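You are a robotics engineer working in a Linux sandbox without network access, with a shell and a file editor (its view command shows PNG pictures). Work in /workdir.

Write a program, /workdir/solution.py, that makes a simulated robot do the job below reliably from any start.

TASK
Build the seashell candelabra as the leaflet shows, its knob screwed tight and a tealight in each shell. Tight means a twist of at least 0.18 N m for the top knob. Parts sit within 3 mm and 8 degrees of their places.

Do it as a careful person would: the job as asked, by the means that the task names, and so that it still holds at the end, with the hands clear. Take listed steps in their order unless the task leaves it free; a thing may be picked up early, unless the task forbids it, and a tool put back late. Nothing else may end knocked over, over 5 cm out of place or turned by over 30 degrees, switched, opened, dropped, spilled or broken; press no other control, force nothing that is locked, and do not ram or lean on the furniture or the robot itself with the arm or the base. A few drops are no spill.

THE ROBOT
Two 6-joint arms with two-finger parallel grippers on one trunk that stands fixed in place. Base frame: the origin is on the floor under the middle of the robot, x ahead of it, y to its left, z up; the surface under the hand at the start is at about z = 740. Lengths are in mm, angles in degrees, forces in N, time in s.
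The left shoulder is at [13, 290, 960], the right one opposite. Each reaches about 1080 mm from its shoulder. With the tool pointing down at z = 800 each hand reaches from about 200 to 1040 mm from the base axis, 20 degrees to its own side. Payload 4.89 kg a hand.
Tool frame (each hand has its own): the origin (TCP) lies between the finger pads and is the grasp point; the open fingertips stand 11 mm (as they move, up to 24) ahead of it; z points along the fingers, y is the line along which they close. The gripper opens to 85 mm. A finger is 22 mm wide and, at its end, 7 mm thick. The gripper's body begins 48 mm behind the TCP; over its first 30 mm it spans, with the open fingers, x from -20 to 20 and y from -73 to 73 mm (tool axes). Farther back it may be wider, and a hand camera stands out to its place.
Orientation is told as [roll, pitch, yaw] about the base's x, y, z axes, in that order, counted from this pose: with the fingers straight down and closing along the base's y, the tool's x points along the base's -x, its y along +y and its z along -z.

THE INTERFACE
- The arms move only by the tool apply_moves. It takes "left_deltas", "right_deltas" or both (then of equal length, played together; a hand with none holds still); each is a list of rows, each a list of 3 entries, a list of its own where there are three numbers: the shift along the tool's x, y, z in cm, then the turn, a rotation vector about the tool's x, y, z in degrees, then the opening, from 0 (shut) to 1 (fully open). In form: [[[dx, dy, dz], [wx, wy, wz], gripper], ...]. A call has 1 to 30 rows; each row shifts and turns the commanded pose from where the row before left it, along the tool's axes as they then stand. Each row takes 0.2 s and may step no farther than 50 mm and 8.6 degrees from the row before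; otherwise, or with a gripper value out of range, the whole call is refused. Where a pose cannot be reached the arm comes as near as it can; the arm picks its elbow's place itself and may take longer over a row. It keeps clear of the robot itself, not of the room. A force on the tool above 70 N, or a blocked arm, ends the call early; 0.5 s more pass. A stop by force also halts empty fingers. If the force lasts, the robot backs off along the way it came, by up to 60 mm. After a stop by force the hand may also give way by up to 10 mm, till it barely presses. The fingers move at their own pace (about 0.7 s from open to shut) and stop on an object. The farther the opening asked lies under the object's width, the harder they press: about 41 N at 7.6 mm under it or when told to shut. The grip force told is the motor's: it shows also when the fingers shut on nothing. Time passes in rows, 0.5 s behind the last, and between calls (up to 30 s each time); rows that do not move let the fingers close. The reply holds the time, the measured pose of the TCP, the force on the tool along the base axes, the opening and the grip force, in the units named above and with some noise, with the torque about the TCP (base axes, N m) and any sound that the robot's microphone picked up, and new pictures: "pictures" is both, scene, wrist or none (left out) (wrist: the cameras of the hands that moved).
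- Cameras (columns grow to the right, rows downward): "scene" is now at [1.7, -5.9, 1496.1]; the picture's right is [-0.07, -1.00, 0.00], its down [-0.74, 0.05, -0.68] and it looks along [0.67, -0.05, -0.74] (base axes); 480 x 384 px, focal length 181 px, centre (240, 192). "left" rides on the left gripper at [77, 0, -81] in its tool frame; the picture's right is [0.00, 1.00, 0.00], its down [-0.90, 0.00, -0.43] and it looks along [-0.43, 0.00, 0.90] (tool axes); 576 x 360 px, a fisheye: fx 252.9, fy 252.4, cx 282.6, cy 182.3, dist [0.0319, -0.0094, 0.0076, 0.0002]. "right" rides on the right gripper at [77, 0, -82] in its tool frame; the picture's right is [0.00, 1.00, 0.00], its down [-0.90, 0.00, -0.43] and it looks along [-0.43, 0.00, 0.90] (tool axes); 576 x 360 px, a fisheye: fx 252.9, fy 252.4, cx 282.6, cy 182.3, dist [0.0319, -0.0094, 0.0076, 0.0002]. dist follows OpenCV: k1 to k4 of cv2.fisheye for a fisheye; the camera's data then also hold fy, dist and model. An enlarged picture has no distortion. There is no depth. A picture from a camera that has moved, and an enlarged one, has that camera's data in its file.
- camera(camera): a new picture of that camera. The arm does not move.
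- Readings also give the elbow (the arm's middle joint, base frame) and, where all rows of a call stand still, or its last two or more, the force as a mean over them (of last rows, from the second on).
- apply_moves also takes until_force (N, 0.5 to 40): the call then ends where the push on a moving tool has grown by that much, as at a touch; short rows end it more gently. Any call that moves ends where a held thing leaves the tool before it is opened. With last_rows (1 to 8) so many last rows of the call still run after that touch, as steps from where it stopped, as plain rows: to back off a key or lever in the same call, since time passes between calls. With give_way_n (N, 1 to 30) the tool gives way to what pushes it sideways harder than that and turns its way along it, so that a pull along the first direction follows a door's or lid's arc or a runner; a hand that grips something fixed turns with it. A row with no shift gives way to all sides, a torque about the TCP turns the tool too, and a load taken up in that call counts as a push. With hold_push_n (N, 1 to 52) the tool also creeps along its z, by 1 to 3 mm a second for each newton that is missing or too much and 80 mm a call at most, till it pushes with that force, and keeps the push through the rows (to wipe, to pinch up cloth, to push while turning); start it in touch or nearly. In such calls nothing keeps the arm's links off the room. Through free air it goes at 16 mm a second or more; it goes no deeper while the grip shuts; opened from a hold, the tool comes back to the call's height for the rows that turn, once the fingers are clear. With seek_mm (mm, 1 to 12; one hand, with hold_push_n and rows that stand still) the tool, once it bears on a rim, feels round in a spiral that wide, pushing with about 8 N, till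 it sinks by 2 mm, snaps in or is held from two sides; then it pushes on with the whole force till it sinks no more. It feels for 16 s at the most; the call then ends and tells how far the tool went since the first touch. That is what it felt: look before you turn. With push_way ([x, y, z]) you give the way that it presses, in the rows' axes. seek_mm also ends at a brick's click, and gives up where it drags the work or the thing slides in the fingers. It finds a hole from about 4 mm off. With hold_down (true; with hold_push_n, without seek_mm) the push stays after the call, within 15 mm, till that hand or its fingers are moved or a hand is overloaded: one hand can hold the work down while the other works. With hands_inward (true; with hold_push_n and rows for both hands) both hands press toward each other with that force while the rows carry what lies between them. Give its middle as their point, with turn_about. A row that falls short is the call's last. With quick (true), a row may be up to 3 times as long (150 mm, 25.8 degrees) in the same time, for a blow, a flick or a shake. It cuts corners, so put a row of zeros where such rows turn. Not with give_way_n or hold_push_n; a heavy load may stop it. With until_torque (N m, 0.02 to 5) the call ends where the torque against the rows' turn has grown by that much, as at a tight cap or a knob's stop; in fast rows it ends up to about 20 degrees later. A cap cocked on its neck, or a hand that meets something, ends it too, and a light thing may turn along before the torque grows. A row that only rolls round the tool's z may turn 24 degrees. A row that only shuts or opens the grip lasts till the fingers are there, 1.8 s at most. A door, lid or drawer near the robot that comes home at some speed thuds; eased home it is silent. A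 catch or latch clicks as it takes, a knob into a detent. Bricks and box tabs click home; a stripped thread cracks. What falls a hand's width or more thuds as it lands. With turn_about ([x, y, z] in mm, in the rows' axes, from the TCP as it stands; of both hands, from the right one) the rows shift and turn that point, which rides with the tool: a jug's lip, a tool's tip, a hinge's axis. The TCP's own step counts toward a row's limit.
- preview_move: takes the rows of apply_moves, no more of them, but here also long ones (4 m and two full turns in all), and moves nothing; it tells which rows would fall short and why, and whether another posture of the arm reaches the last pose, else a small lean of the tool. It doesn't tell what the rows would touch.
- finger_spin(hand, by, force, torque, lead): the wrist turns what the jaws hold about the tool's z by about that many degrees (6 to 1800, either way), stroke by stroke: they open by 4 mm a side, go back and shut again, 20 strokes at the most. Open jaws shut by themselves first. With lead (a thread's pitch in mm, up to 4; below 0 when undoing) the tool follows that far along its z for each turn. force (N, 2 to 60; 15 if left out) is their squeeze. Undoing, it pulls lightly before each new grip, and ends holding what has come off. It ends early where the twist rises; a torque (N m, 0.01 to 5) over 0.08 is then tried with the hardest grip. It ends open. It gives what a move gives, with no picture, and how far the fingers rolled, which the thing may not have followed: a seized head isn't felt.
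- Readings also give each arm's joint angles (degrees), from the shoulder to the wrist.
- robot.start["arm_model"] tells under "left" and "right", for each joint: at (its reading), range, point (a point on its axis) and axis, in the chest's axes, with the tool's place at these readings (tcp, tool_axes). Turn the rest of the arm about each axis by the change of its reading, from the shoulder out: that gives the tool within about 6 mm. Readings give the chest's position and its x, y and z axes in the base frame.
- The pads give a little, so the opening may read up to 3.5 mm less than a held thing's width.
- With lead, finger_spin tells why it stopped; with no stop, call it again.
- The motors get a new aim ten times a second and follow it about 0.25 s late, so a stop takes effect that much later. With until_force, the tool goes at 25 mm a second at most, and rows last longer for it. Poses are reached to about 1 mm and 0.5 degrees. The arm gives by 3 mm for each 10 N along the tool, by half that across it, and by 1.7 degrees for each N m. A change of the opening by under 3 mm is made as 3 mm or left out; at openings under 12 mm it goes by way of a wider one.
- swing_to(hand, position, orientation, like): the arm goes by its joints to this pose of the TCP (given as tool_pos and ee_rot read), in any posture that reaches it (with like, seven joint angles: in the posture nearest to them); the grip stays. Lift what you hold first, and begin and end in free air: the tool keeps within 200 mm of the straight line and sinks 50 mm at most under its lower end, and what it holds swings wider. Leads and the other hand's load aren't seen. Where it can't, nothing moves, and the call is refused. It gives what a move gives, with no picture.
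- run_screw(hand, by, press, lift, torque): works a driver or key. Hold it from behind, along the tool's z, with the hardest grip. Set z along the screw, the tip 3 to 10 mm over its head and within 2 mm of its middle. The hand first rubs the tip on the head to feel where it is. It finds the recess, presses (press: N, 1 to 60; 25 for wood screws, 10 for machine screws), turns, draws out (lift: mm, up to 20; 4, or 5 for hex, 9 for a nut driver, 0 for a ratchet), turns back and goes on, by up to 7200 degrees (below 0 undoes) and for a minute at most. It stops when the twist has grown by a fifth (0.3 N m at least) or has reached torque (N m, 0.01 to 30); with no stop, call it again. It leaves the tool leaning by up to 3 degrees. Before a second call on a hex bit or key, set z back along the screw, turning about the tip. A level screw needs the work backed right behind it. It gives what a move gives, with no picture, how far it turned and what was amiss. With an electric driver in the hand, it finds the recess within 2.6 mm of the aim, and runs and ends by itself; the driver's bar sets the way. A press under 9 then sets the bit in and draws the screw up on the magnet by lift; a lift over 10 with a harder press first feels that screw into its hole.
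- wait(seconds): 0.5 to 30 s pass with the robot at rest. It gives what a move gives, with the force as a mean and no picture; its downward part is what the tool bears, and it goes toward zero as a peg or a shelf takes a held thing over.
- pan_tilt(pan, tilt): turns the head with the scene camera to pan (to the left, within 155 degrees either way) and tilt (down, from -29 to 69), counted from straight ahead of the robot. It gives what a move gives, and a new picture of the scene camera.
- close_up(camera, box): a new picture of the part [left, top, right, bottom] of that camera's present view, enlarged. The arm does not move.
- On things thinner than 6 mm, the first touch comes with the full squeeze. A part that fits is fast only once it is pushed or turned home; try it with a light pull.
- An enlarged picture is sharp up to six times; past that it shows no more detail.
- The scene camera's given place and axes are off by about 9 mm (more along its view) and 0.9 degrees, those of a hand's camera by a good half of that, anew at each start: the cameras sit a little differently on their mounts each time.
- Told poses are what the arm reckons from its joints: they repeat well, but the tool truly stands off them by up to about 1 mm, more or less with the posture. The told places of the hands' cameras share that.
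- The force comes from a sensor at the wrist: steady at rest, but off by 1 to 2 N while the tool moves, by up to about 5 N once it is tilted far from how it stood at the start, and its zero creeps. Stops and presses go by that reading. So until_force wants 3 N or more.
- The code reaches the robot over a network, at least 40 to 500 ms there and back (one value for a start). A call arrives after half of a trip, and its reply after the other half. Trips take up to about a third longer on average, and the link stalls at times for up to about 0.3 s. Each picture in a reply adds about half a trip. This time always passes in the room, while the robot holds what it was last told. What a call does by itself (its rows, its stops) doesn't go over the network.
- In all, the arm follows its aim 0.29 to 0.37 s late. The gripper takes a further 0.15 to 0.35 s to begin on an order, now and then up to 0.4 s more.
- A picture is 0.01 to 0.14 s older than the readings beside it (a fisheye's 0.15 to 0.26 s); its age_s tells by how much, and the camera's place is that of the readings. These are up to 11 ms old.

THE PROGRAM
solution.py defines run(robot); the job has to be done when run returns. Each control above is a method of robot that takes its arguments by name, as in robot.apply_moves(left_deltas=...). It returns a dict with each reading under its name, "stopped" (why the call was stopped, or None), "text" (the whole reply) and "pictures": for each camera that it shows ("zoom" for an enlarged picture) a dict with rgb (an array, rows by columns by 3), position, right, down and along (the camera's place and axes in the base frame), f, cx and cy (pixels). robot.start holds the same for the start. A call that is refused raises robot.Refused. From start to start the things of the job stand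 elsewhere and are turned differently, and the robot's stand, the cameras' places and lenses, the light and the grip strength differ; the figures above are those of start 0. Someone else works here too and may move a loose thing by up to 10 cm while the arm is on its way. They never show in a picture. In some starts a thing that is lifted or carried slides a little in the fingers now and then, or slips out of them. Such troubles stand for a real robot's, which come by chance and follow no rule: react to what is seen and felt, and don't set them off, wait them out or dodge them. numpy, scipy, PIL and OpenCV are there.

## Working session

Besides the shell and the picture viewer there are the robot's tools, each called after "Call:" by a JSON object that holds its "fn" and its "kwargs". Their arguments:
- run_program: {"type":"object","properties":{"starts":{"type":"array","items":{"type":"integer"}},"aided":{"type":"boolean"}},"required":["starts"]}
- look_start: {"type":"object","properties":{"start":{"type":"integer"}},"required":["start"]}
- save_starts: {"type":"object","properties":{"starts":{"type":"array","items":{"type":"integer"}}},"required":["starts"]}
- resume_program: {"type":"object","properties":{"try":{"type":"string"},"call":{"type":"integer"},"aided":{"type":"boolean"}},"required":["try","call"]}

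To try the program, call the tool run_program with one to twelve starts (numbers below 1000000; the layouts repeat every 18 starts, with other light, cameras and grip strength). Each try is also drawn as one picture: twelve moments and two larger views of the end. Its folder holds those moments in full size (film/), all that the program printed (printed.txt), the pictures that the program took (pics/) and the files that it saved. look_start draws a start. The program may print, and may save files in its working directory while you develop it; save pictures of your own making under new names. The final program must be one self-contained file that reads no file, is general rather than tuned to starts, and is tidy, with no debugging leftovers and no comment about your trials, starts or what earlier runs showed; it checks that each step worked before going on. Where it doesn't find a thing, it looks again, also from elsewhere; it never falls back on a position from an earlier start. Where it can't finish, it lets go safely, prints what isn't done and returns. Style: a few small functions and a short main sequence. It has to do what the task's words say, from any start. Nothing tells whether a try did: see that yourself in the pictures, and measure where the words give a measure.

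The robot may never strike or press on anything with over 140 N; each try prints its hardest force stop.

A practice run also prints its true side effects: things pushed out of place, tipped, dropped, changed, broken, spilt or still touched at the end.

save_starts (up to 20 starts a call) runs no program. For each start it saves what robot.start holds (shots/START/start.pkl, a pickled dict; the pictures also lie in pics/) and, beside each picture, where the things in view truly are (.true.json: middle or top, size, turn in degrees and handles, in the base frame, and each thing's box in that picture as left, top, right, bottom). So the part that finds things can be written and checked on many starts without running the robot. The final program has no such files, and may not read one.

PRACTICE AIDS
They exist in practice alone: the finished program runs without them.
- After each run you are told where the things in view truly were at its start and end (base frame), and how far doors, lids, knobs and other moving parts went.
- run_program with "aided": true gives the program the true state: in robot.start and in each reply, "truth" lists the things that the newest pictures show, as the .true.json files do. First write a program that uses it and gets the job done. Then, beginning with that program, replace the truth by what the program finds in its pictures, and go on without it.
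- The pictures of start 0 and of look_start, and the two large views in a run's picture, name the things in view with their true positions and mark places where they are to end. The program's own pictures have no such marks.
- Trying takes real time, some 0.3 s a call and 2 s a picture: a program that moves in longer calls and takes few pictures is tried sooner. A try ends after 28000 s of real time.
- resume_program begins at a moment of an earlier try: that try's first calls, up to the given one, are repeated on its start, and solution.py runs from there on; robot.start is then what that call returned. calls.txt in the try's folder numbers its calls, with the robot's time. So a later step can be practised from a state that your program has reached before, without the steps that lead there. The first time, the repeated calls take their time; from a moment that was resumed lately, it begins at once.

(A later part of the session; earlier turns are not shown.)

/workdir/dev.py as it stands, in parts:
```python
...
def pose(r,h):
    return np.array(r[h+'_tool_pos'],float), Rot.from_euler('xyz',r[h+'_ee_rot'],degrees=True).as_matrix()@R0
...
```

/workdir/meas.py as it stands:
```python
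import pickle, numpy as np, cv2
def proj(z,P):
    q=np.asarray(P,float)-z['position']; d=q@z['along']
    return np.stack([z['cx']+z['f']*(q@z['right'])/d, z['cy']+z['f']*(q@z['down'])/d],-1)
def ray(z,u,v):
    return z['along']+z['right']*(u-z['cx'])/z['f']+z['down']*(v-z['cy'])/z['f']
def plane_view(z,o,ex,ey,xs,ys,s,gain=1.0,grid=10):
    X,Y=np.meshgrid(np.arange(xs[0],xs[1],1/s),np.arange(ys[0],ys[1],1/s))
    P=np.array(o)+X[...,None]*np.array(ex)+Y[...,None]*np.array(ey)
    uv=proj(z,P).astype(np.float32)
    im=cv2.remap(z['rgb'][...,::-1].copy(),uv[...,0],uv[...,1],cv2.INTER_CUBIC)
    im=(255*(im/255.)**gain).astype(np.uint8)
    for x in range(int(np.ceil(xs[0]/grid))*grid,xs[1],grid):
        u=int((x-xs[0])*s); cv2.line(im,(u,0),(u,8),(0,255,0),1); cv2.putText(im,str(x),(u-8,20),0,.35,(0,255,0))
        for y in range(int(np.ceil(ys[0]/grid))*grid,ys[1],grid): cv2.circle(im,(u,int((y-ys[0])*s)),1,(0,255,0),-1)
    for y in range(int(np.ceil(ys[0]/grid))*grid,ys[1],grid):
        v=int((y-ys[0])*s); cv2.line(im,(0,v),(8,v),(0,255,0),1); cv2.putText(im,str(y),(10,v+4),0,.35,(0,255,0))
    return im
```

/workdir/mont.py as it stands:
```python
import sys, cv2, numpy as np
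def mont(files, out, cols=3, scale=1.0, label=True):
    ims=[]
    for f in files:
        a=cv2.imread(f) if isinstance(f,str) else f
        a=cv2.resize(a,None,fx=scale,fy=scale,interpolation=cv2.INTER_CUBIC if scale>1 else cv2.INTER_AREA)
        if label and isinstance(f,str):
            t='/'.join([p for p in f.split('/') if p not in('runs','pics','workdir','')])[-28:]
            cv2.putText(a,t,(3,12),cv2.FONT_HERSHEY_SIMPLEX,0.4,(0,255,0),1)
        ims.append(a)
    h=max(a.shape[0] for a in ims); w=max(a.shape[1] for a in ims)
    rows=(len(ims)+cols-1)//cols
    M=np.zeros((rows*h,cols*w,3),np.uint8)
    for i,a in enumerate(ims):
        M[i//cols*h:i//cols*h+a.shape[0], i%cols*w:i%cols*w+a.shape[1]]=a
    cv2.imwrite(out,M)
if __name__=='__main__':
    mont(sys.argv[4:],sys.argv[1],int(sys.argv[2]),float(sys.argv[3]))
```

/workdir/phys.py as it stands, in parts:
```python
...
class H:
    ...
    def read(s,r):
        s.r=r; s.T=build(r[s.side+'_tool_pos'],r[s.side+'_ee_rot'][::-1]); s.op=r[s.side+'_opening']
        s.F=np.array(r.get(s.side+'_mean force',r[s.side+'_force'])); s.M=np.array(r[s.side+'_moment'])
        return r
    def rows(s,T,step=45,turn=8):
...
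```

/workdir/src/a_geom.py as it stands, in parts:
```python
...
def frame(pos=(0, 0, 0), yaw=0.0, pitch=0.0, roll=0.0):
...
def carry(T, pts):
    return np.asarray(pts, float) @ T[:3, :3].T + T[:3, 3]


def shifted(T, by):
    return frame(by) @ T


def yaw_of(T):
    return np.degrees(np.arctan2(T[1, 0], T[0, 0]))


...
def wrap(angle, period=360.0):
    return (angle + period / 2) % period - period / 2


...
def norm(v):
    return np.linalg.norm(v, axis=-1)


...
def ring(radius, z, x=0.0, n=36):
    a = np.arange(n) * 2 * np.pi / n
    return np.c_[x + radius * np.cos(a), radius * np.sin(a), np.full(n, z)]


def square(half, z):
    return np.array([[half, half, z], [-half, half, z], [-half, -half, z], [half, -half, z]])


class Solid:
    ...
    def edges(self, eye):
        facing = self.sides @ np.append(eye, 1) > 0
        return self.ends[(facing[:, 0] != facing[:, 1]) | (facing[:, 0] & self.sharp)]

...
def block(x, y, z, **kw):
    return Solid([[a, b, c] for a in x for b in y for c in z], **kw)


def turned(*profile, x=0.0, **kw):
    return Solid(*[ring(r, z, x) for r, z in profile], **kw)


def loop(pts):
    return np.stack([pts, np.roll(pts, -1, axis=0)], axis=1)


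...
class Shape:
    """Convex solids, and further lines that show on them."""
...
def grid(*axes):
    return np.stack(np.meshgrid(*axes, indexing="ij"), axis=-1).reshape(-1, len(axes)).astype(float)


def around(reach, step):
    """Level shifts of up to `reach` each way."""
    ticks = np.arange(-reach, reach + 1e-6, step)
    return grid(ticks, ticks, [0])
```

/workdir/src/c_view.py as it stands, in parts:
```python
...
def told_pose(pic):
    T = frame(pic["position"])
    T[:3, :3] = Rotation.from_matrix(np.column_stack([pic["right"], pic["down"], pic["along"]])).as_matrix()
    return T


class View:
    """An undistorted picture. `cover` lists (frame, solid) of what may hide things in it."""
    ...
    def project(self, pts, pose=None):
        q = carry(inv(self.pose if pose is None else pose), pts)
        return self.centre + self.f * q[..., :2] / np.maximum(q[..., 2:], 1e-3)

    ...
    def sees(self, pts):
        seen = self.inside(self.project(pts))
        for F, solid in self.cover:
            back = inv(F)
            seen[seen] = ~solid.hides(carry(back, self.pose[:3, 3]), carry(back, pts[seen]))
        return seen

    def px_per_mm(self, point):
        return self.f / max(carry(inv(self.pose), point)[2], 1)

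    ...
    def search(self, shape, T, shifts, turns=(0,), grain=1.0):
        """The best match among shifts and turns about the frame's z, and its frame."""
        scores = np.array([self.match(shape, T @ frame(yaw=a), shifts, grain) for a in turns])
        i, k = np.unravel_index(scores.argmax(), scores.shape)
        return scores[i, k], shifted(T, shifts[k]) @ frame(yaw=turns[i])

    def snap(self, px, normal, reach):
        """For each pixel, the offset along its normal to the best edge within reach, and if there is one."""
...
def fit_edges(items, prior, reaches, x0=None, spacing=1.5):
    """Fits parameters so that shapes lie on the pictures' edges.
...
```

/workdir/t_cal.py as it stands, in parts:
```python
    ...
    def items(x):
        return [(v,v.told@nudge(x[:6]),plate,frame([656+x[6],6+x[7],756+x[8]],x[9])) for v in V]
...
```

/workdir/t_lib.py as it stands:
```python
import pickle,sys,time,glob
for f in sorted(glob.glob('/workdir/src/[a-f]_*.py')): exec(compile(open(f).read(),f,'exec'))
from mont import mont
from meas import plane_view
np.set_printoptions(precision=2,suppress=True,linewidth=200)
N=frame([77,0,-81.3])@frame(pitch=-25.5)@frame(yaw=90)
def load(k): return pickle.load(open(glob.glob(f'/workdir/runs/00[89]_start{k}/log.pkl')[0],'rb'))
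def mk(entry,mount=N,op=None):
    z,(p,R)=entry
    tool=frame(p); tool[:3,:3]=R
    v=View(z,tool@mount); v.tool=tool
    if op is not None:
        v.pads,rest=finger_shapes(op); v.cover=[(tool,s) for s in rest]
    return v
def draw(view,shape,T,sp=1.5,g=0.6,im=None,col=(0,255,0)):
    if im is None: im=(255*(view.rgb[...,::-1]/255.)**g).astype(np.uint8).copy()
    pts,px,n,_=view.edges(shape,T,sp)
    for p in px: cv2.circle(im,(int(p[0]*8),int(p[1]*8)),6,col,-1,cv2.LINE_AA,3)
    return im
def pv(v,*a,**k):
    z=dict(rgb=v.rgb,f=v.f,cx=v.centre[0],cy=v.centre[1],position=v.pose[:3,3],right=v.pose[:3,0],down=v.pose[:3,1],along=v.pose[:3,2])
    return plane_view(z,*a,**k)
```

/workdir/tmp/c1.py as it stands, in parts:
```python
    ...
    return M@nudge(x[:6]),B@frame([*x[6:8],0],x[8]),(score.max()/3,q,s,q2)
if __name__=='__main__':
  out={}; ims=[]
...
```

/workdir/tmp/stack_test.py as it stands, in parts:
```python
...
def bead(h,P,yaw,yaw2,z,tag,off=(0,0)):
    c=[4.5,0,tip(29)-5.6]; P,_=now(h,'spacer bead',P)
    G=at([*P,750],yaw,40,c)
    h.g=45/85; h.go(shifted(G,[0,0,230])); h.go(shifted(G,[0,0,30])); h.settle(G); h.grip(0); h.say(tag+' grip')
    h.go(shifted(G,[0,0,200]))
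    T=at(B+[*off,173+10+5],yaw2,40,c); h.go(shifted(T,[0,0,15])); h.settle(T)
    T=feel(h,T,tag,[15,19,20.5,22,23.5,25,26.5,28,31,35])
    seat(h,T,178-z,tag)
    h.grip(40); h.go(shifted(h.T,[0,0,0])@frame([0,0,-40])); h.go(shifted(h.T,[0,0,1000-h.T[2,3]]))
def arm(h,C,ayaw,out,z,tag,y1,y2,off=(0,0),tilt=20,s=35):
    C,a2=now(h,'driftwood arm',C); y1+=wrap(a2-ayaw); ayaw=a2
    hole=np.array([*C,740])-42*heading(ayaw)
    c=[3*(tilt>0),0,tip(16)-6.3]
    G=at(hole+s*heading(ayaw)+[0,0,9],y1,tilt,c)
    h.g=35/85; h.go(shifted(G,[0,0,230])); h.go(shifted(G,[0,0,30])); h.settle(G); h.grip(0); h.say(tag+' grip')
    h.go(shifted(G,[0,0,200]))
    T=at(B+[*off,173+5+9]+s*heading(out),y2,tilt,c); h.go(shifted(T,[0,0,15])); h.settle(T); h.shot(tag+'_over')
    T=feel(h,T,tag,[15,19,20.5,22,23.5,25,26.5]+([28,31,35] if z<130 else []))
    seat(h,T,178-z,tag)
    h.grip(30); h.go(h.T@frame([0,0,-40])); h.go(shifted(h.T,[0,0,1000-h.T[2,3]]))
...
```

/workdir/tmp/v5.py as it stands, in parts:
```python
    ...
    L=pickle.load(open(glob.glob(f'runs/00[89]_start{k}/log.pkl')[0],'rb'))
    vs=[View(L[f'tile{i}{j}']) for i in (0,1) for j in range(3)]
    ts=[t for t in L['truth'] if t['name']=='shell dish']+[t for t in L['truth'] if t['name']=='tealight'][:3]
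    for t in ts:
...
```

View /workdir/tmp/a.png

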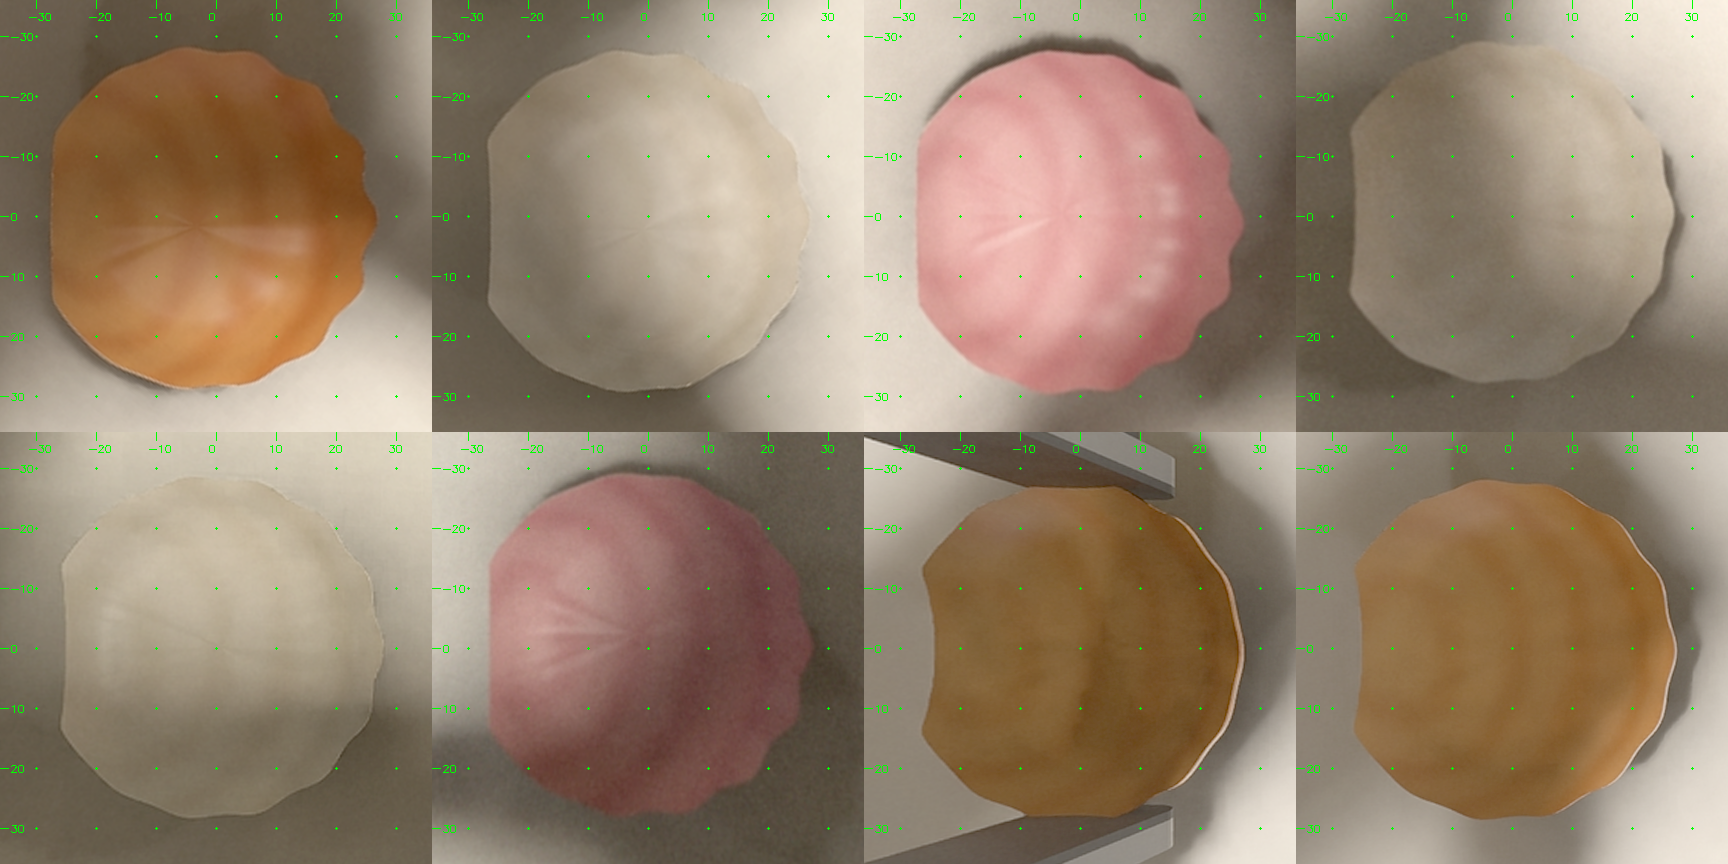

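```bash
cd /workdir; cat > tmp/s2.py <<'E'
import sys; sys.path.insert(0,'/workdir')
from t_lib import *
M=pickle.load(open('tmp/mounts.pkl','rb')); obs=[]
def fr(t): return frame([*t['centre'][:2],740],t['yaw'])@frame([-2.5,0,0])
for k in range(18):
    L=load(k)
    for t in L['truth']:
        if t['name']!='shell dish': continue
        vs=[]
        for nm in [n for n in L if n.startswith(('left_','right_')) and isinstance(L[n],tuple)]:
            v=mk(L[nm],M[k,nm.split('_')[0]],L[nm+'_op'])
            if v.sees(carry(fr(t),ring(32,20))).all() and v.px_per_mm(fr(t)[:3,3])>.9: vs.append(v)
        if len(vs)>1: obs.append([fr(t),vs,np.zeros(3)])
L=pickle.load(open('runs/014_start0/log.pkl','rb'))
for s,T in (('s1',frame([586,-157,740],52)),('s2',frame([777,-132,740],124))):
    obs.append([T@frame([-2.5,0,0]),[mk(L[s+n],M[0,'right'],L[s+n+'_op']) for n in ('_look','_pre')],np.zeros(3)])
print(len(obs),sum(len(o[1]) for o in obs))
th=np.radians(np.arange(17)*11.25)
r=28+np.array([1.2,-.3,1.2,-.3,1,-.3,.7,-.3,.4,0,0,0,0,0,0,0,0]); r=np.minimum(r,np.where(np.cos(th)<-.5,-24/np.cos(th),99)); z=19.5+(r-28)*.8
th[13]=np.radians(150); r[13]=27.7
def rim(p):
    r,z=p[:17],p[17:]; h=np.c_[r*np.cos(th),r*np.sin(th),z]; return np.vstack([h,(h*[1,-1,1])[-2:0:-1]])
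def pts(p):
    c=rim(p); d=np.roll(c,-1,0)-c
    return np.vstack([c+d*f for f in (.15,.5,.85)]),np.vstack([d]*3)
p=np.r_[r,z]; p0=p.copy(); pri=np.array([.6,.6,1.])
for it in range(8):
    H=np.eye(34)/4; g=(p-p0)/4; keep=[]; med=[]
    for o in obs:
        T0,vs,x=o; rows=[]
        F=lambda x:T0@frame([*x[:2],0],x[2])
        for v in vs:
            q,d=pts(p); px=v.project(carry(F(x),q)); t=v.project(carry(F(x),q+.01*d))-px; n=t[:,::-1]*[1,-1]/norm(t)[:,None]
            ok=v.sees(carry(F(x),q)); s=v.px_per_mm(T0[:3,3]); off,f=v.snap(px,n,max(1.5,(2 if it<2 else 1)*s)); ok&=f
            J=[((v.project(carry(F(x+.01*e),q))-px)*n).sum(1)/.01 for e in np.eye(3)]+[((v.project(carry(F(x),pts(p+.01*e)[0]))-px)*n).sum(1)/.01 for e in np.eye(34)]
            rows.append(np.c_[np.array(J).T,-off][ok]/s)
        R=np.vstack(rows); J,rr=R[:,:-1],R[:,-1]; st=np.zeros(3)
        for _ in range(3):
            w=1/(.3**2+(rr+J[:,:3]@st)**2)/5; A=J[:,:3].T*w@J[:,:3]+np.diag(pri**-2); b=J[:,:3].T*w@rr+x/pri**2; st=-np.linalg.solve(A,b)
        C=J[:,:3].T*w@J[:,3:]; H+=J[:,3:].T*w@J[:,3:]-C.T@np.linalg.solve(A,C); g+=J[:,3:].T*w@rr-C.T@np.linalg.solve(A,b); keep.append((A,b,C)); med.append(np.median(abs(rr)))
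    d=-np.linalg.solve(H,g); p=p+d
    for o,(A,b,C) in zip(obs,keep): o[2]=o[2]-np.linalg.solve(A,b+C@d)
X=np.array([o[2] for o in obs]); print(np.mean(med),X.mean(0),X.std(0)); print(rim(p)[:17].round(1).tolist())
E
python3 tmp/s2.py
```

```text
34 121
0.28062946694381885 [-0.3  -0.2   0.11] [0.58 0.7  0.27]
[[30.3, 0.0, 20.0], [28.2, 5.6, 18.1], [27.9, 11.5, 19.8], [23.9, 16.0, 18.2], [21.0, 21.0, 19.4], [15.9, 23.8, 18.4], [11.1, 26.9, 19.4], [5.6, 28.1, 18.7], [0.0, 28.5, 18.7], [-5.6, 28.0, 19.1], [-10.7, 25.9, 18.6], [-15.7, 23.5, 19.0], [-19.7, 19.7, 18.8], [-24.2, 14.0, 19.0], [-24.3, 10.1, 17.9], [-24.4, 4.9, 16.7], [-24.5, 0.0, 16.4]]
```

```bash
cd /workdir; cat >> src/b_models.py <<'E'

BEAD = Shape([turned((12.4, 0), (13.9, 4.5), (14.5, 10), (13.9, 15.5), (12.4, 20), crease=180)], [loop(ring(7.6, 20))])

PEG = 85
ARM = Shape([block((-15, 15), (-15, 15), (0, 15)), block((14, PEG - 9), (-8, 8), (2, 14), crease=180),
             turned((13.5, 0), (13.5, 15), x=PEG), turned((3.5, 15), (3.5, 22), (2.5, 23), x=PEG, crease=180)],
            [loop(square(5.5, 15))])

KNOB = Shape([turned((11, 0), (11, 12), crease=180),
              turned((14.8, 12), (14.8, 24), (12.5, 27.5), (7, 30.2), (1, 31), crease=180)])

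HALF_RIM = np.array([[30.3, 0, 20], [28.2, 5.6, 18.1], [27.9, 11.5, 19.8], [23.9, 16, 18.2], [21, 21, 19.4],
                     [15.9, 23.8, 18.4], [11.1, 26.9, 19.4], [5.6, 28.1, 18.7], [0, 28.5, 18.7], [-5.6, 28, 19.1],
                     [-10.7, 25.9, 18.6], [-15.7, 23.5, 19], [-19.7, 19.7, 18.8], [-24.2, 14, 19],
                     [-24.3, 10.1, 17.9], [-24.4, 4.9, 16.7], [-24.5, 0, 16.4]])
RIM = np.vstack([HALF_RIM, (HALF_RIM * [1, -1, 1])[-2:0:-1]])
SHELL = Shape([turned((11, 0), (11, 9), drawn=False), turned((14, 9), (24, 16), drawn=False)], [loop(RIM)])

TEALIGHT = Shape([turned((19, 0), (19, 16))])
E
cat > tmp/m1.py <<'E'
import sys; sys.path.insert(0,'/workdir')
from t_lib import *
M=pickle.load(open('tmp/mounts.pkl','rb')); ims={}
SH={'spacer bead':(BEAD,0),'driftwood arm':(ARM,-42),'shell dish':(SHELL,-2.8),'tealight':(TEALIGHT,0)}
def big(v,items,P,mm,px=300):
    c=v.project(P); r=int(mm*v.px_per_mm(P)); s=px/(2*r+1)
    im=cv2.resize(cv2.getRectSubPix((255*(v.rgb[...,::-1]/255.)**.55).astype(np.uint8),(2*r+1,2*r+1),tuple(map(float,c))),(px,px),interpolation=cv2.INTER_CUBIC)
    for sh,T in items:
        for p in v.edges(sh,T,mm/14)[1]: cv2.circle(im,tuple(((p-c+r+.5)*s).astype(int)),1,(0,255,0),-1)
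    return im
if __name__=='__main__':
  err={}
  for k in range(18):
    L=load(k)
    for h in ('left','right'):
      for n in (1,2,3):
        t=L.get(f'{h}_look{n}_t')
        if not t: continue
        v=mk(L[f'{h}_look{n}'],M[k,h],L[f'{h}_look{n}_op']); sh,dx=SH[t['name']]
        T0=frame([*t['centre'][:2],740],t['yaw'])@frame([dx,0,0])
        s,T=v.search(sh,T0,around(8,1),np.arange(-12,13,4) if dx else (0,),.8)
        x,q=fit_edges(lambda x:[(v,v.pose,sh,T@frame([*x[:2],0],x[2]))],[3,3,5 if dx else .01],(2,1.2,.7,.7),spacing=1)
        T=T@frame([*x[:2],0],x[2]); e=np.r_[(T@frame([-dx,0,0]))[:2,3]-t['centre'][:2],wrap(yaw_of(T)-t['yaw']),s,q]
        err.setdefault(t['name'],[]).append(e); ims.setdefault(t['name'],[]).append((q,big(v,[(sh,T)],np.array(t['centre']),62 if dx<-9 else 35 if dx else 26)))
  for n,e in err.items():
    e=np.array(e); e=e[norm(e[:,:2])<6]; print(n,len(err[n]),len(e),'mean',e.mean(0),'sd',e.std(0),'min',e.min(0),'max',e.max(0))
  out=[]
  for n in ims: s=sorted(ims[n],key=lambda a:a[0]); out+=[s[int(i)][1] for i in np.linspace(0,len(s)-1,6)]
  mont(out,'tmp/a.png',6,1)
E
python3 tmp/m1.py
```

```text
driftwood arm 35 35 mean [-0.23  0.05  0.07  0.72  0.78] sd [0.45 0.48 0.34 0.03 0.06] min [-1.2  -0.66 -0.68  0.65  0.65] max [0.71 1.66 0.78 0.77 0.88]
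spacer bead 15 15 mean [ 0.3  -0.06  0.    0.78  0.77] sd [0.46 0.28 0.   0.05 0.03] min [-0.58 -0.46 -0.    0.65  0.7 ] max [1.23 0.66 0.   0.84 0.83]
shell dish 27 27 mean [-0.06  0.16  0.13  0.74  0.94] sd [0.46 0.55 0.31 0.08 0.03] min [-0.95 -0.96 -0.51  0.54  0.87] max [0.87 1.16 0.69 0.85 0.99]
tealight 12 12 mean [-0.79  0.22 -0.    0.61  0.69] sd [1.17 1.1  0.   0.04 0.14] min [-3.01 -1.52 -0.    0.54  0.42] max [1.01 2.22 0.   0.67 0.95]
```

View /workdir/tmp/a.png

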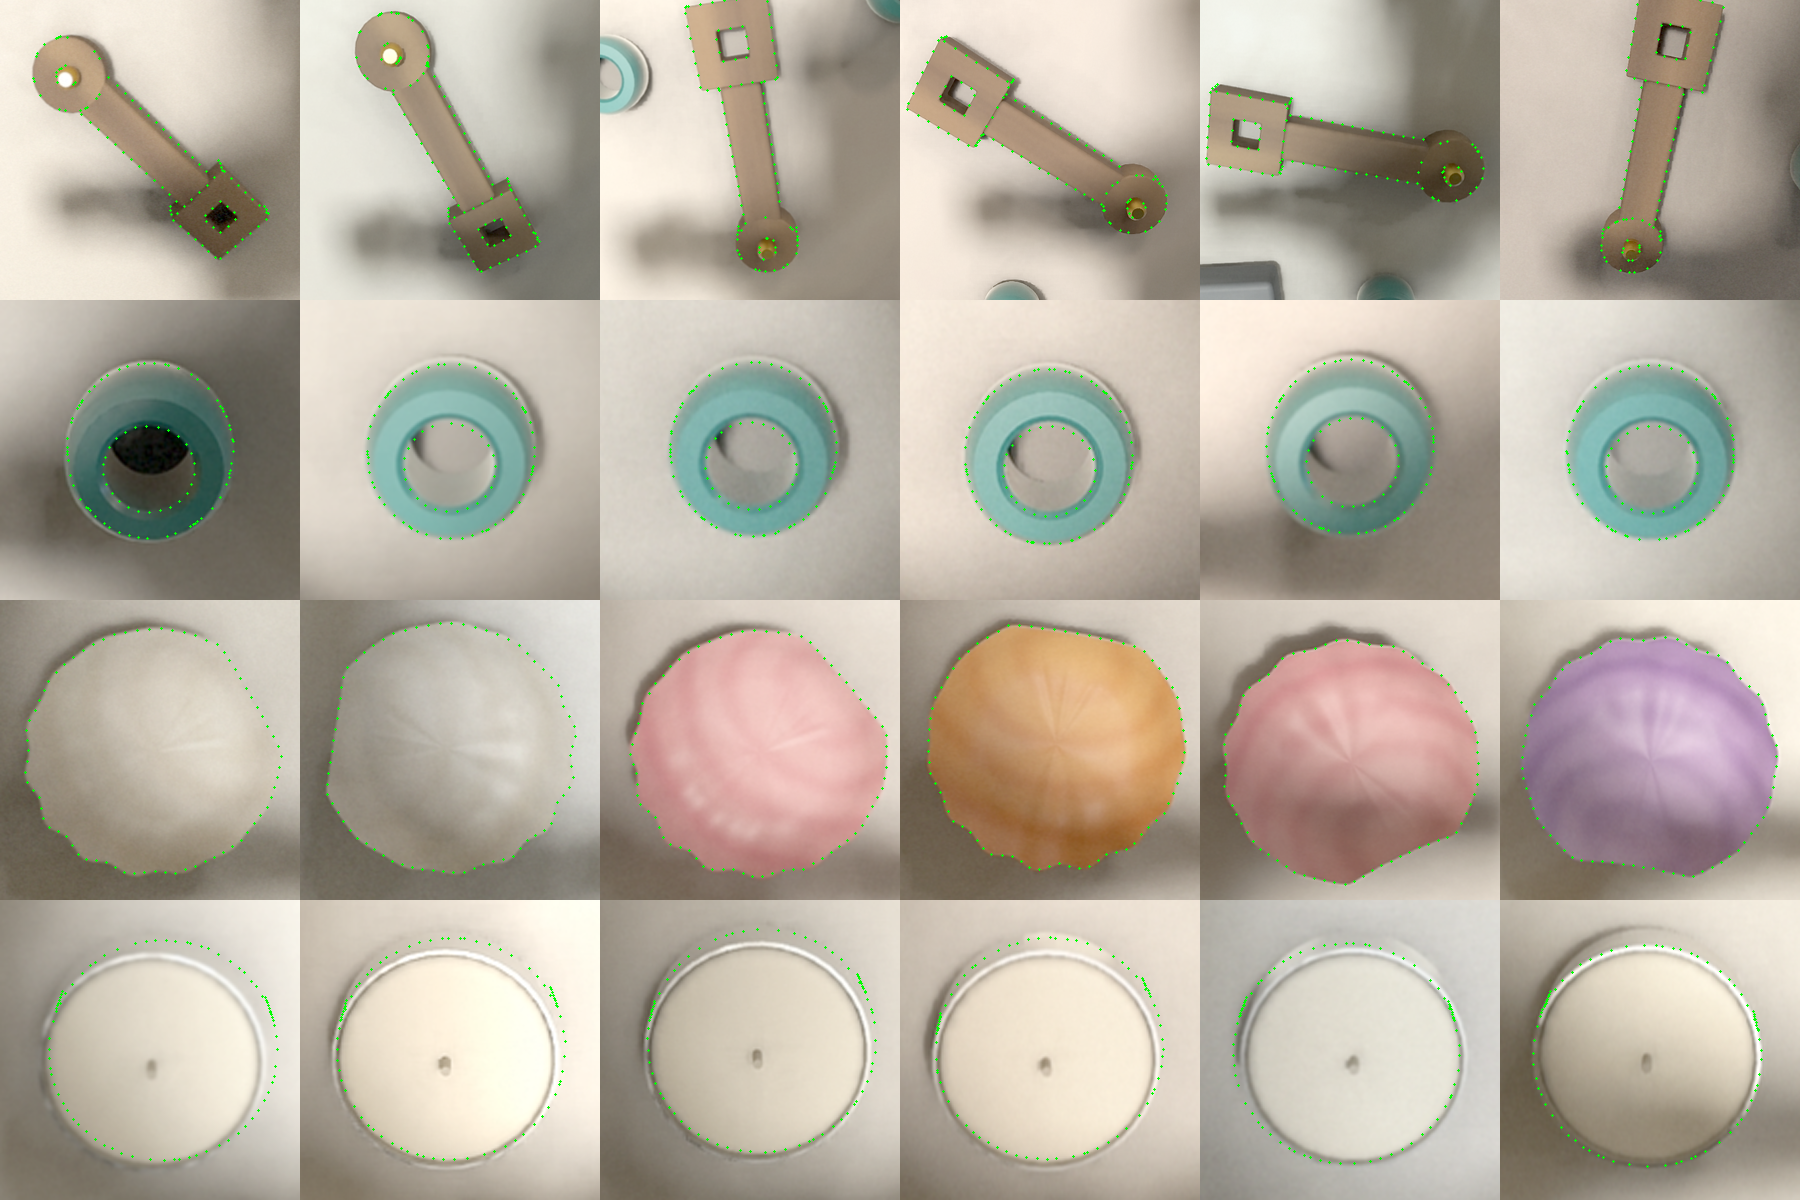

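```bash
cd /workdir; cat > tmp/m2.py <<'E'
import sys; sys.path.insert(0,'/workdir')
from t_lib import *
M=pickle.load(open('tmp/mounts.pkl','rb')); obs={'tealight':[],'spacer bead':[]}
for k in range(18):
    L=load(k)
    for nm in [n for n in L if n.startswith(('left_','right_')) and isinstance(L[n],tuple)]:
        v=None
        for t in L['truth']:
            if t['name'] not in obs: continue
            v=v or mk(L[nm],M[k,nm.split('_')[0]],L[nm+'_op']); T=frame([*t['centre'][:2],740])
            d=T[:3,3]-v.pose[:3,3]
            if v.sees(carry(T,ring(24,10))).all() and v.px_per_mm(T[:3,3])>1.1 and norm(d)<330: obs[t['name']].append((v,T,norm(d)))
print({k:len(o) for k,o in obs.items()})
def ev(name,sh,tag):
    E=[]
    for v,T0,d in obs[name]:
        s,T=v.search(sh,T0,around(6,1),(0,),.8)
        x,q=fit_edges(lambda x:[(v,v.pose,sh,shifted(T,[*x,0]))],[3,3],(1.5,1,.7),spacing=1)
        e=T[:2,3]+x-T0[:2,3]; u=(T0[:3,3]-v.pose[:3,3])[:2]; u/=norm(u); E.append([e@u,e[0]*u[1]-e[1]*u[0],s,q,d])
    E=np.array(E); n=E[:,4]<230
    print(tag,'near',E[n,:4].mean(0),E[n,:2].std(0),'far',E[~n,:4].mean(0),E[~n,:2].std(0),'max',abs(E[:,:2]).max().round(1))
for r in (17.3,17.7,18.1,18.5):
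  for z in (14.5,15.5):
    ev('tealight',Shape([turned((19,0),(19,14),drawn=False)],[loop(ring(r,z))]),('ring',r,z))
for r in (17.5,17.9): ev('tealight',Shape([turned((19,0),(19,14),crease=180)],[loop(ring(r,15))]),('ring+sil',r))
for z in (18.5,19.2,20):
  for r in (7.6,8):
    ev('spacer bead',Shape([turned((12.4, 0), (13.9, 4.5), (14.5, 10), (13.9, 15.5), (12.8, z), crease=180)], [loop(ring(r, z))]),('bead',r,z))
ev('spacer bead',Shape([turned((12.4, 0), (13.9, 4.5), (14.5, 10), (13.9, 15.5), (12.4, 20), crease=180)]),'nobore')
E
python3 tmp/m2.py
```

```text
{'tealight': 21, 'spacer bead': 29}
('ring', 17.3, 14.5) near [ 0.29 -0.07  0.74  0.93] [0.85 0.61] far [ 0.05 -0.06  0.75  0.77] [0.59 0.61] max 1.9
('ring', 17.3, 15.5) near [ 0.02 -0.08  0.73  0.96] [0.82 0.6 ] far [-0.39 -0.08  0.75  0.8 ] [0.48 0.63] max 2.0
('ring', 17.7, 14.5) near [ 0.11 -0.16  0.71  0.92] [0.66 0.59] far [ 0.02 -0.09  0.76  0.79] [0.94 0.93] max 2.2
('ring', 17.7, 15.5) near [-0.26 -0.21  0.7   0.91] [0.58 0.57] far [-0.43 -0.09  0.75  0.8 ] [0.75 0.96] max 2.2
('ring', 18.1, 14.5) near [-0.19 -0.33  0.69  0.8 ] [0.8  0.72] far [-0.04 -0.42  0.74  0.75] [0.98 0.82] max 1.9
('ring', 18.1, 15.5) near [-0.51 -0.27  0.69  0.85] [0.84 0.69] far [-0.01 -0.14  0.75  0.67] [1.4  0.85] max 2.9
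('ring', 18.5, 14.5) near [-0.19 -0.17  0.67  0.82] [0.83 0.64] far [ 0.26 -0.29  0.73  0.67] [1.27 1.3 ] max 2.7
('ring', 18.5, 15.5) near [-0.5  -0.24  0.66  0.81] [0.77 0.77] far [-0.01 -0.31  0.73  0.72] [1.15 0.77] max 2.4
('ring+sil', 17.5) near [-0.34 -0.19  0.67  0.65] [0.73 0.59] far [-0.27  0.    0.71  0.73] [0.67 0.64] max 1.6
('ring+sil', 17.9) near [-0.6  -0.15  0.67  0.68] [0.73 0.69] far [ 0.11 -0.02  0.71  0.66] [1.66 0.73] max 3.6
('bead', 7.6, 18.5) near [0.31 0.12 0.78 0.91] [0.42 0.28] far [ 0.76 -0.5   0.81  0.85] [0.8  0.61] max 2.2
('bead', 8, 18.5) near [0.41 0.16 0.79 0.77] [0.41 0.35] far [ 0.92 -0.51  0.81  0.79] [0.83 0.63] max 2.3
('bead', 7.6, 19.2) near [0.15 0.09 0.78 0.84] [0.44 0.27] far [ 0.38 -0.51  0.8   0.8 ] [0.69 0.61] max 1.8
('bead', 8, 19.2) near [0.28 0.13 0.79 0.76] [0.51 0.34] far [ 0.55 -0.57  0.8   0.76] [0.73 0.59] max 1.9
('bead', 7.6, 20) near [-0.14  0.06  0.77  0.8 ] [0.52 0.27] far [-0.06 -0.51  0.79  0.78] [0.59 0.61] max 1.7
('bead', 8, 20) near [0.07 0.12 0.78 0.74] [0.65 0.34] far [ 0.15 -0.51  0.79  0.7 ] [0.65 0.6 ] max 1.8
nobore near [0.31 0.09 0.81 0.9 ] [0.51 0.31] far [ 0.51 -0.54  0.82  0.85] [0.76 0.6 ] max 1.9
```

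```bash
cd /workdir; python3 - <<'E'
s=open('src/b_models.py').read()
s=s.replace("TEALIGHT = Shape([turned((19, 0), (19, 16))])","TEALIGHT = Shape([turned((19, 0), (19, 14), drawn=False)], [loop(ring(17.5, 15.2))])")
s=s.replace("[loop(ring(7.6, 20))])","[loop(ring(7.6, 19.95))])")
a=s.index("PEG = 85"); b=s.index("KNOB =")
s=s[:a]+'''HALF_ARM = 42.5
ARM = Shape([block((-57.5, -27.5), (-15, 15), (0, 15)), block((-28.5, 33.5), (-8, 8), (2, 14), crease=180),
             turned((13.5, 0), (13.5, 15), x=HALF_ARM),
             turned((3.5, 15), (3.5, 22), (2.5, 23), x=HALF_ARM, crease=180)],
            [loop(square(5.5, 15) - [HALF_ARM, 0, 0])])

'''+s[b:]
open('src/b_models.py','w').write(s)
E
cat > tmp/k1.py <<'E'
import sys; sys.path.insert(0,'/workdir')
from t_lib import *
import matplotlib; matplotlib.use('Agg'); import matplotlib.pyplot as plt
M=pickle.load(open('tmp/mounts.pkl','rb'))
PATCH={'spacer bead':np.vstack([ring(10.5,20,n=8),ring(13,15,n=8)]),'driftwood arm':grid(np.arange(-22,31,10),[-3,3],[14]),'shell dish':np.vstack([ring(8,14,n=6),ring(16,15,n=8)]),'tealight':ring(9,15,n=8),'top knob':np.vstack([ring(5,28,n=6),ring(11,22,n=8)])}
SH={'spacer bead':BEAD,'driftwood arm':ARM,'shell dish':SHELL,'tealight':TEALIGHT}
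def samp(v,P):
    px=np.clip(np.round(v.project(P)).astype(int),0,v.size-1); return v.log[px[...,1],px[...,0]]
rows=[]
for k in range(18):
    L=load(k)
    vs=[(0,View(L[f'tile{i}{j}'],told_pose(L[f'tile{i}{j}']))) for i in (0,1) for j in range(3)]
    vs+=[(1,mk(L[n],M[k,n.split('_')[0]],L[n+'_op'])) for n in L if n.startswith(('left_','right_')) and isinstance(L[n],tuple)]
    ns=0
    for t in L['truth']:
        if t['name'] not in SH: continue
        nm=t['name']; T0=frame([*t['centre'][:2],740],t['yaw'])@frame([-2.8*(nm=='shell dish'),0,0])
        lab=nm
        if nm=='shell dish': lab='shell%d'%ns; ns+=1
        for hand,v in vs:
            if not v.sees(carry(T0,ring(40 if hand else 60,10))).all(): continue
            s,T=v.search(SH[nm],T0,around(3,1) if hand else around(34,2),(0,),1.2)
            c=np.median(samp(v,carry(T,PATCH[nm])),axis=0)
            ring_=carry(T,np.vstack([ring(45,0,n=24),ring(70,0,n=24)])); ring_=ring_[v.sees(ring_)]
            bg=samp(v,ring_); bg=bg[bg.mean(1)>=np.median(bg.mean(1))]; bg=np.median(bg,axis=0)
            d=c-bg; rows.append((lab,hand,d[0]-d[1],d[2]-d[1],d.mean(),s,k))
fig,ax=plt.subplots(1,3,figsize=(19,7))
for lab in sorted({r[0] for r in rows}):
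    for hand in (0,1):
        R=np.array([r[2:] for r in rows if r[0]==lab and r[1]==hand])
        ax[hand].scatter(R[:,0],R[:,1],s=8,label=lab); print(lab,hand,len(R),'med',np.median(R[:,:4],0),'score pct',np.percentile(R[:,3],[0,5,50]))
    R=np.array([r[2:] for r in rows if r[0]==lab]); ax[2].scatter(R[:,0],R[:,2],s=8)
ax[0].legend(); [a.grid() for a in ax]; plt.tight_layout(); plt.savefig('tmp/a.png',dpi=90)
E
python3 tmp/k1.py
```

```text
Traceback (most recent call last):
  File "/workdir/tmp/k1.py", line 3, in <module>
    import matplotlib; matplotlib.use('Agg'); import matplotlib.pyplot as plt
    ^^^^^^^^^^^^^^^^^
ModuleNotFoundError: No module named 'matplotlib'
```

View /workdir/tmp/a.png

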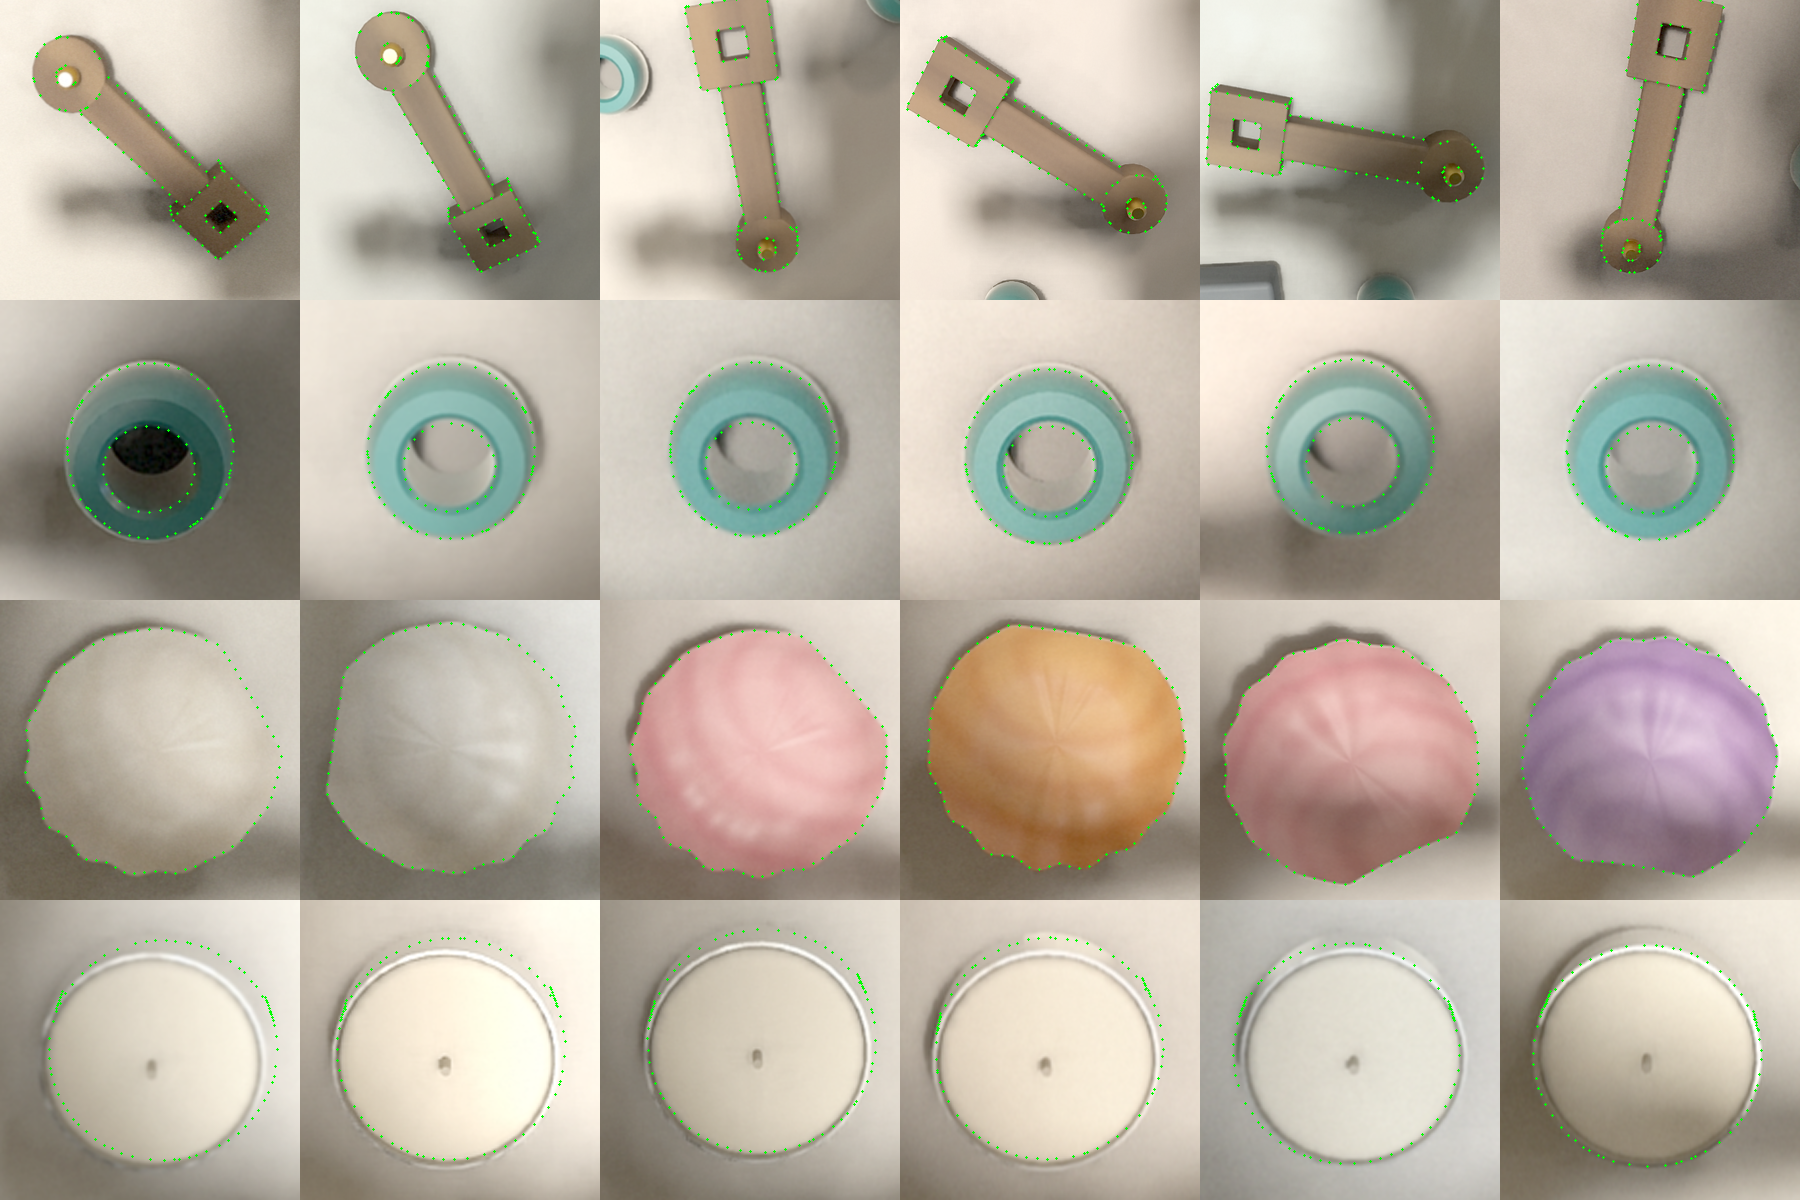

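```bash
cd /workdir; python3 - <<'E'
s=open('tmp/k1.py').read()
s=s.replace("import matplotlib; matplotlib.use('Agg'); import matplotlib.pyplot as plt\n","")
s=s[:s.index("fig,ax=")]+'''
im=np.full((600,1800,3),255,np.uint8); cols=[(0,60,120),(160,0,160),(0,140,255),(180,120,255),(120,120,120),(150,150,0),(0,200,0)]
def pt(a,x,y): return (int(a*600+330+x*230),int(230-y*230))
for a in range(3):
    for g in np.arange(-1.5,1.6,.5):
        if -1.4<g<1.1: cv2.line(im,pt(a,g,-2),pt(a,g,2),(220,220,220) if g else (0,0,0))
        cv2.line(im,pt(a,-1.3,g),pt(a,1.1,g),(220,220,220) if g else (0,0,0))
for c,lab in zip(cols,sorted({r[0] for r in rows})):
    for hand in (0,1):
        R=np.array([r[2:] for r in rows if r[0]==lab and r[1]==hand])
        print(lab,hand,len(R),'med',np.median(R[:,:4],0),'score pct',np.percentile(R[:,3],[0,5,50]))
        for r in R: cv2.circle(im,pt(hand,r[0],r[1]),2,c,-1); cv2.circle(im,pt(2,r[0],r[2]),2,c,-1)
cv2.imwrite('tmp/a.png',im)
'''
open('tmp/k1.py','w').write(s)
E
python3 tmp/k1.py
```

```text
driftwood arm 0 107 med [ 0.19 -0.18 -0.77  0.7 ] score pct [0.38 0.64 0.7 ]
driftwood arm 1 142 med [ 0.2  -0.18 -0.8   0.71] score pct [0.61 0.63 0.71]
shell0 0 25 med [ 0.21  0.37 -0.29  0.77] score pct [0.73 0.74 0.77]
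shell0 1 70 med [ 0.21  0.36 -0.29  0.79] score pct [0.62 0.67 0.79]
shell1 0 30 med [ 0.33 -0.52 -0.36  0.81] score pct [0.12 0.78 0.81]
shell1 1 57 med [ 0.34 -0.51 -0.35  0.83] score pct [0.62 0.76 0.83]
shell2 0 26 med [ 0.32  0.05 -0.16  0.72] score pct [0.49 0.56 0.72]
shell2 1 40 med [ 0.31  0.04 -0.15  0.71] score pct [0.56 0.58 0.71]
shell3 0 26 med [ 0.02 -0.03 -0.01  0.55] score pct [0.4  0.51 0.55]
shell3 1 66 med [ 0.01 -0.03  0.03  0.49] score pct [0.34 0.39 0.49]
spacer bead 0 110 med [-0.62  0.02 -0.71  0.89] score pct [0.54 0.84 0.89]
spacer bead 1 123 med [-0.63  0.02 -0.67  0.84] score pct [0.61 0.7  0.84]
tealight 0 91 med [ 0.01 -0.05  0.05  0.8 ] score pct [0.13 0.51 0.8 ]
tealight 1 134 med [ 0.01 -0.05  0.04  0.78] score pct [0.45 0.66 0.78]
```

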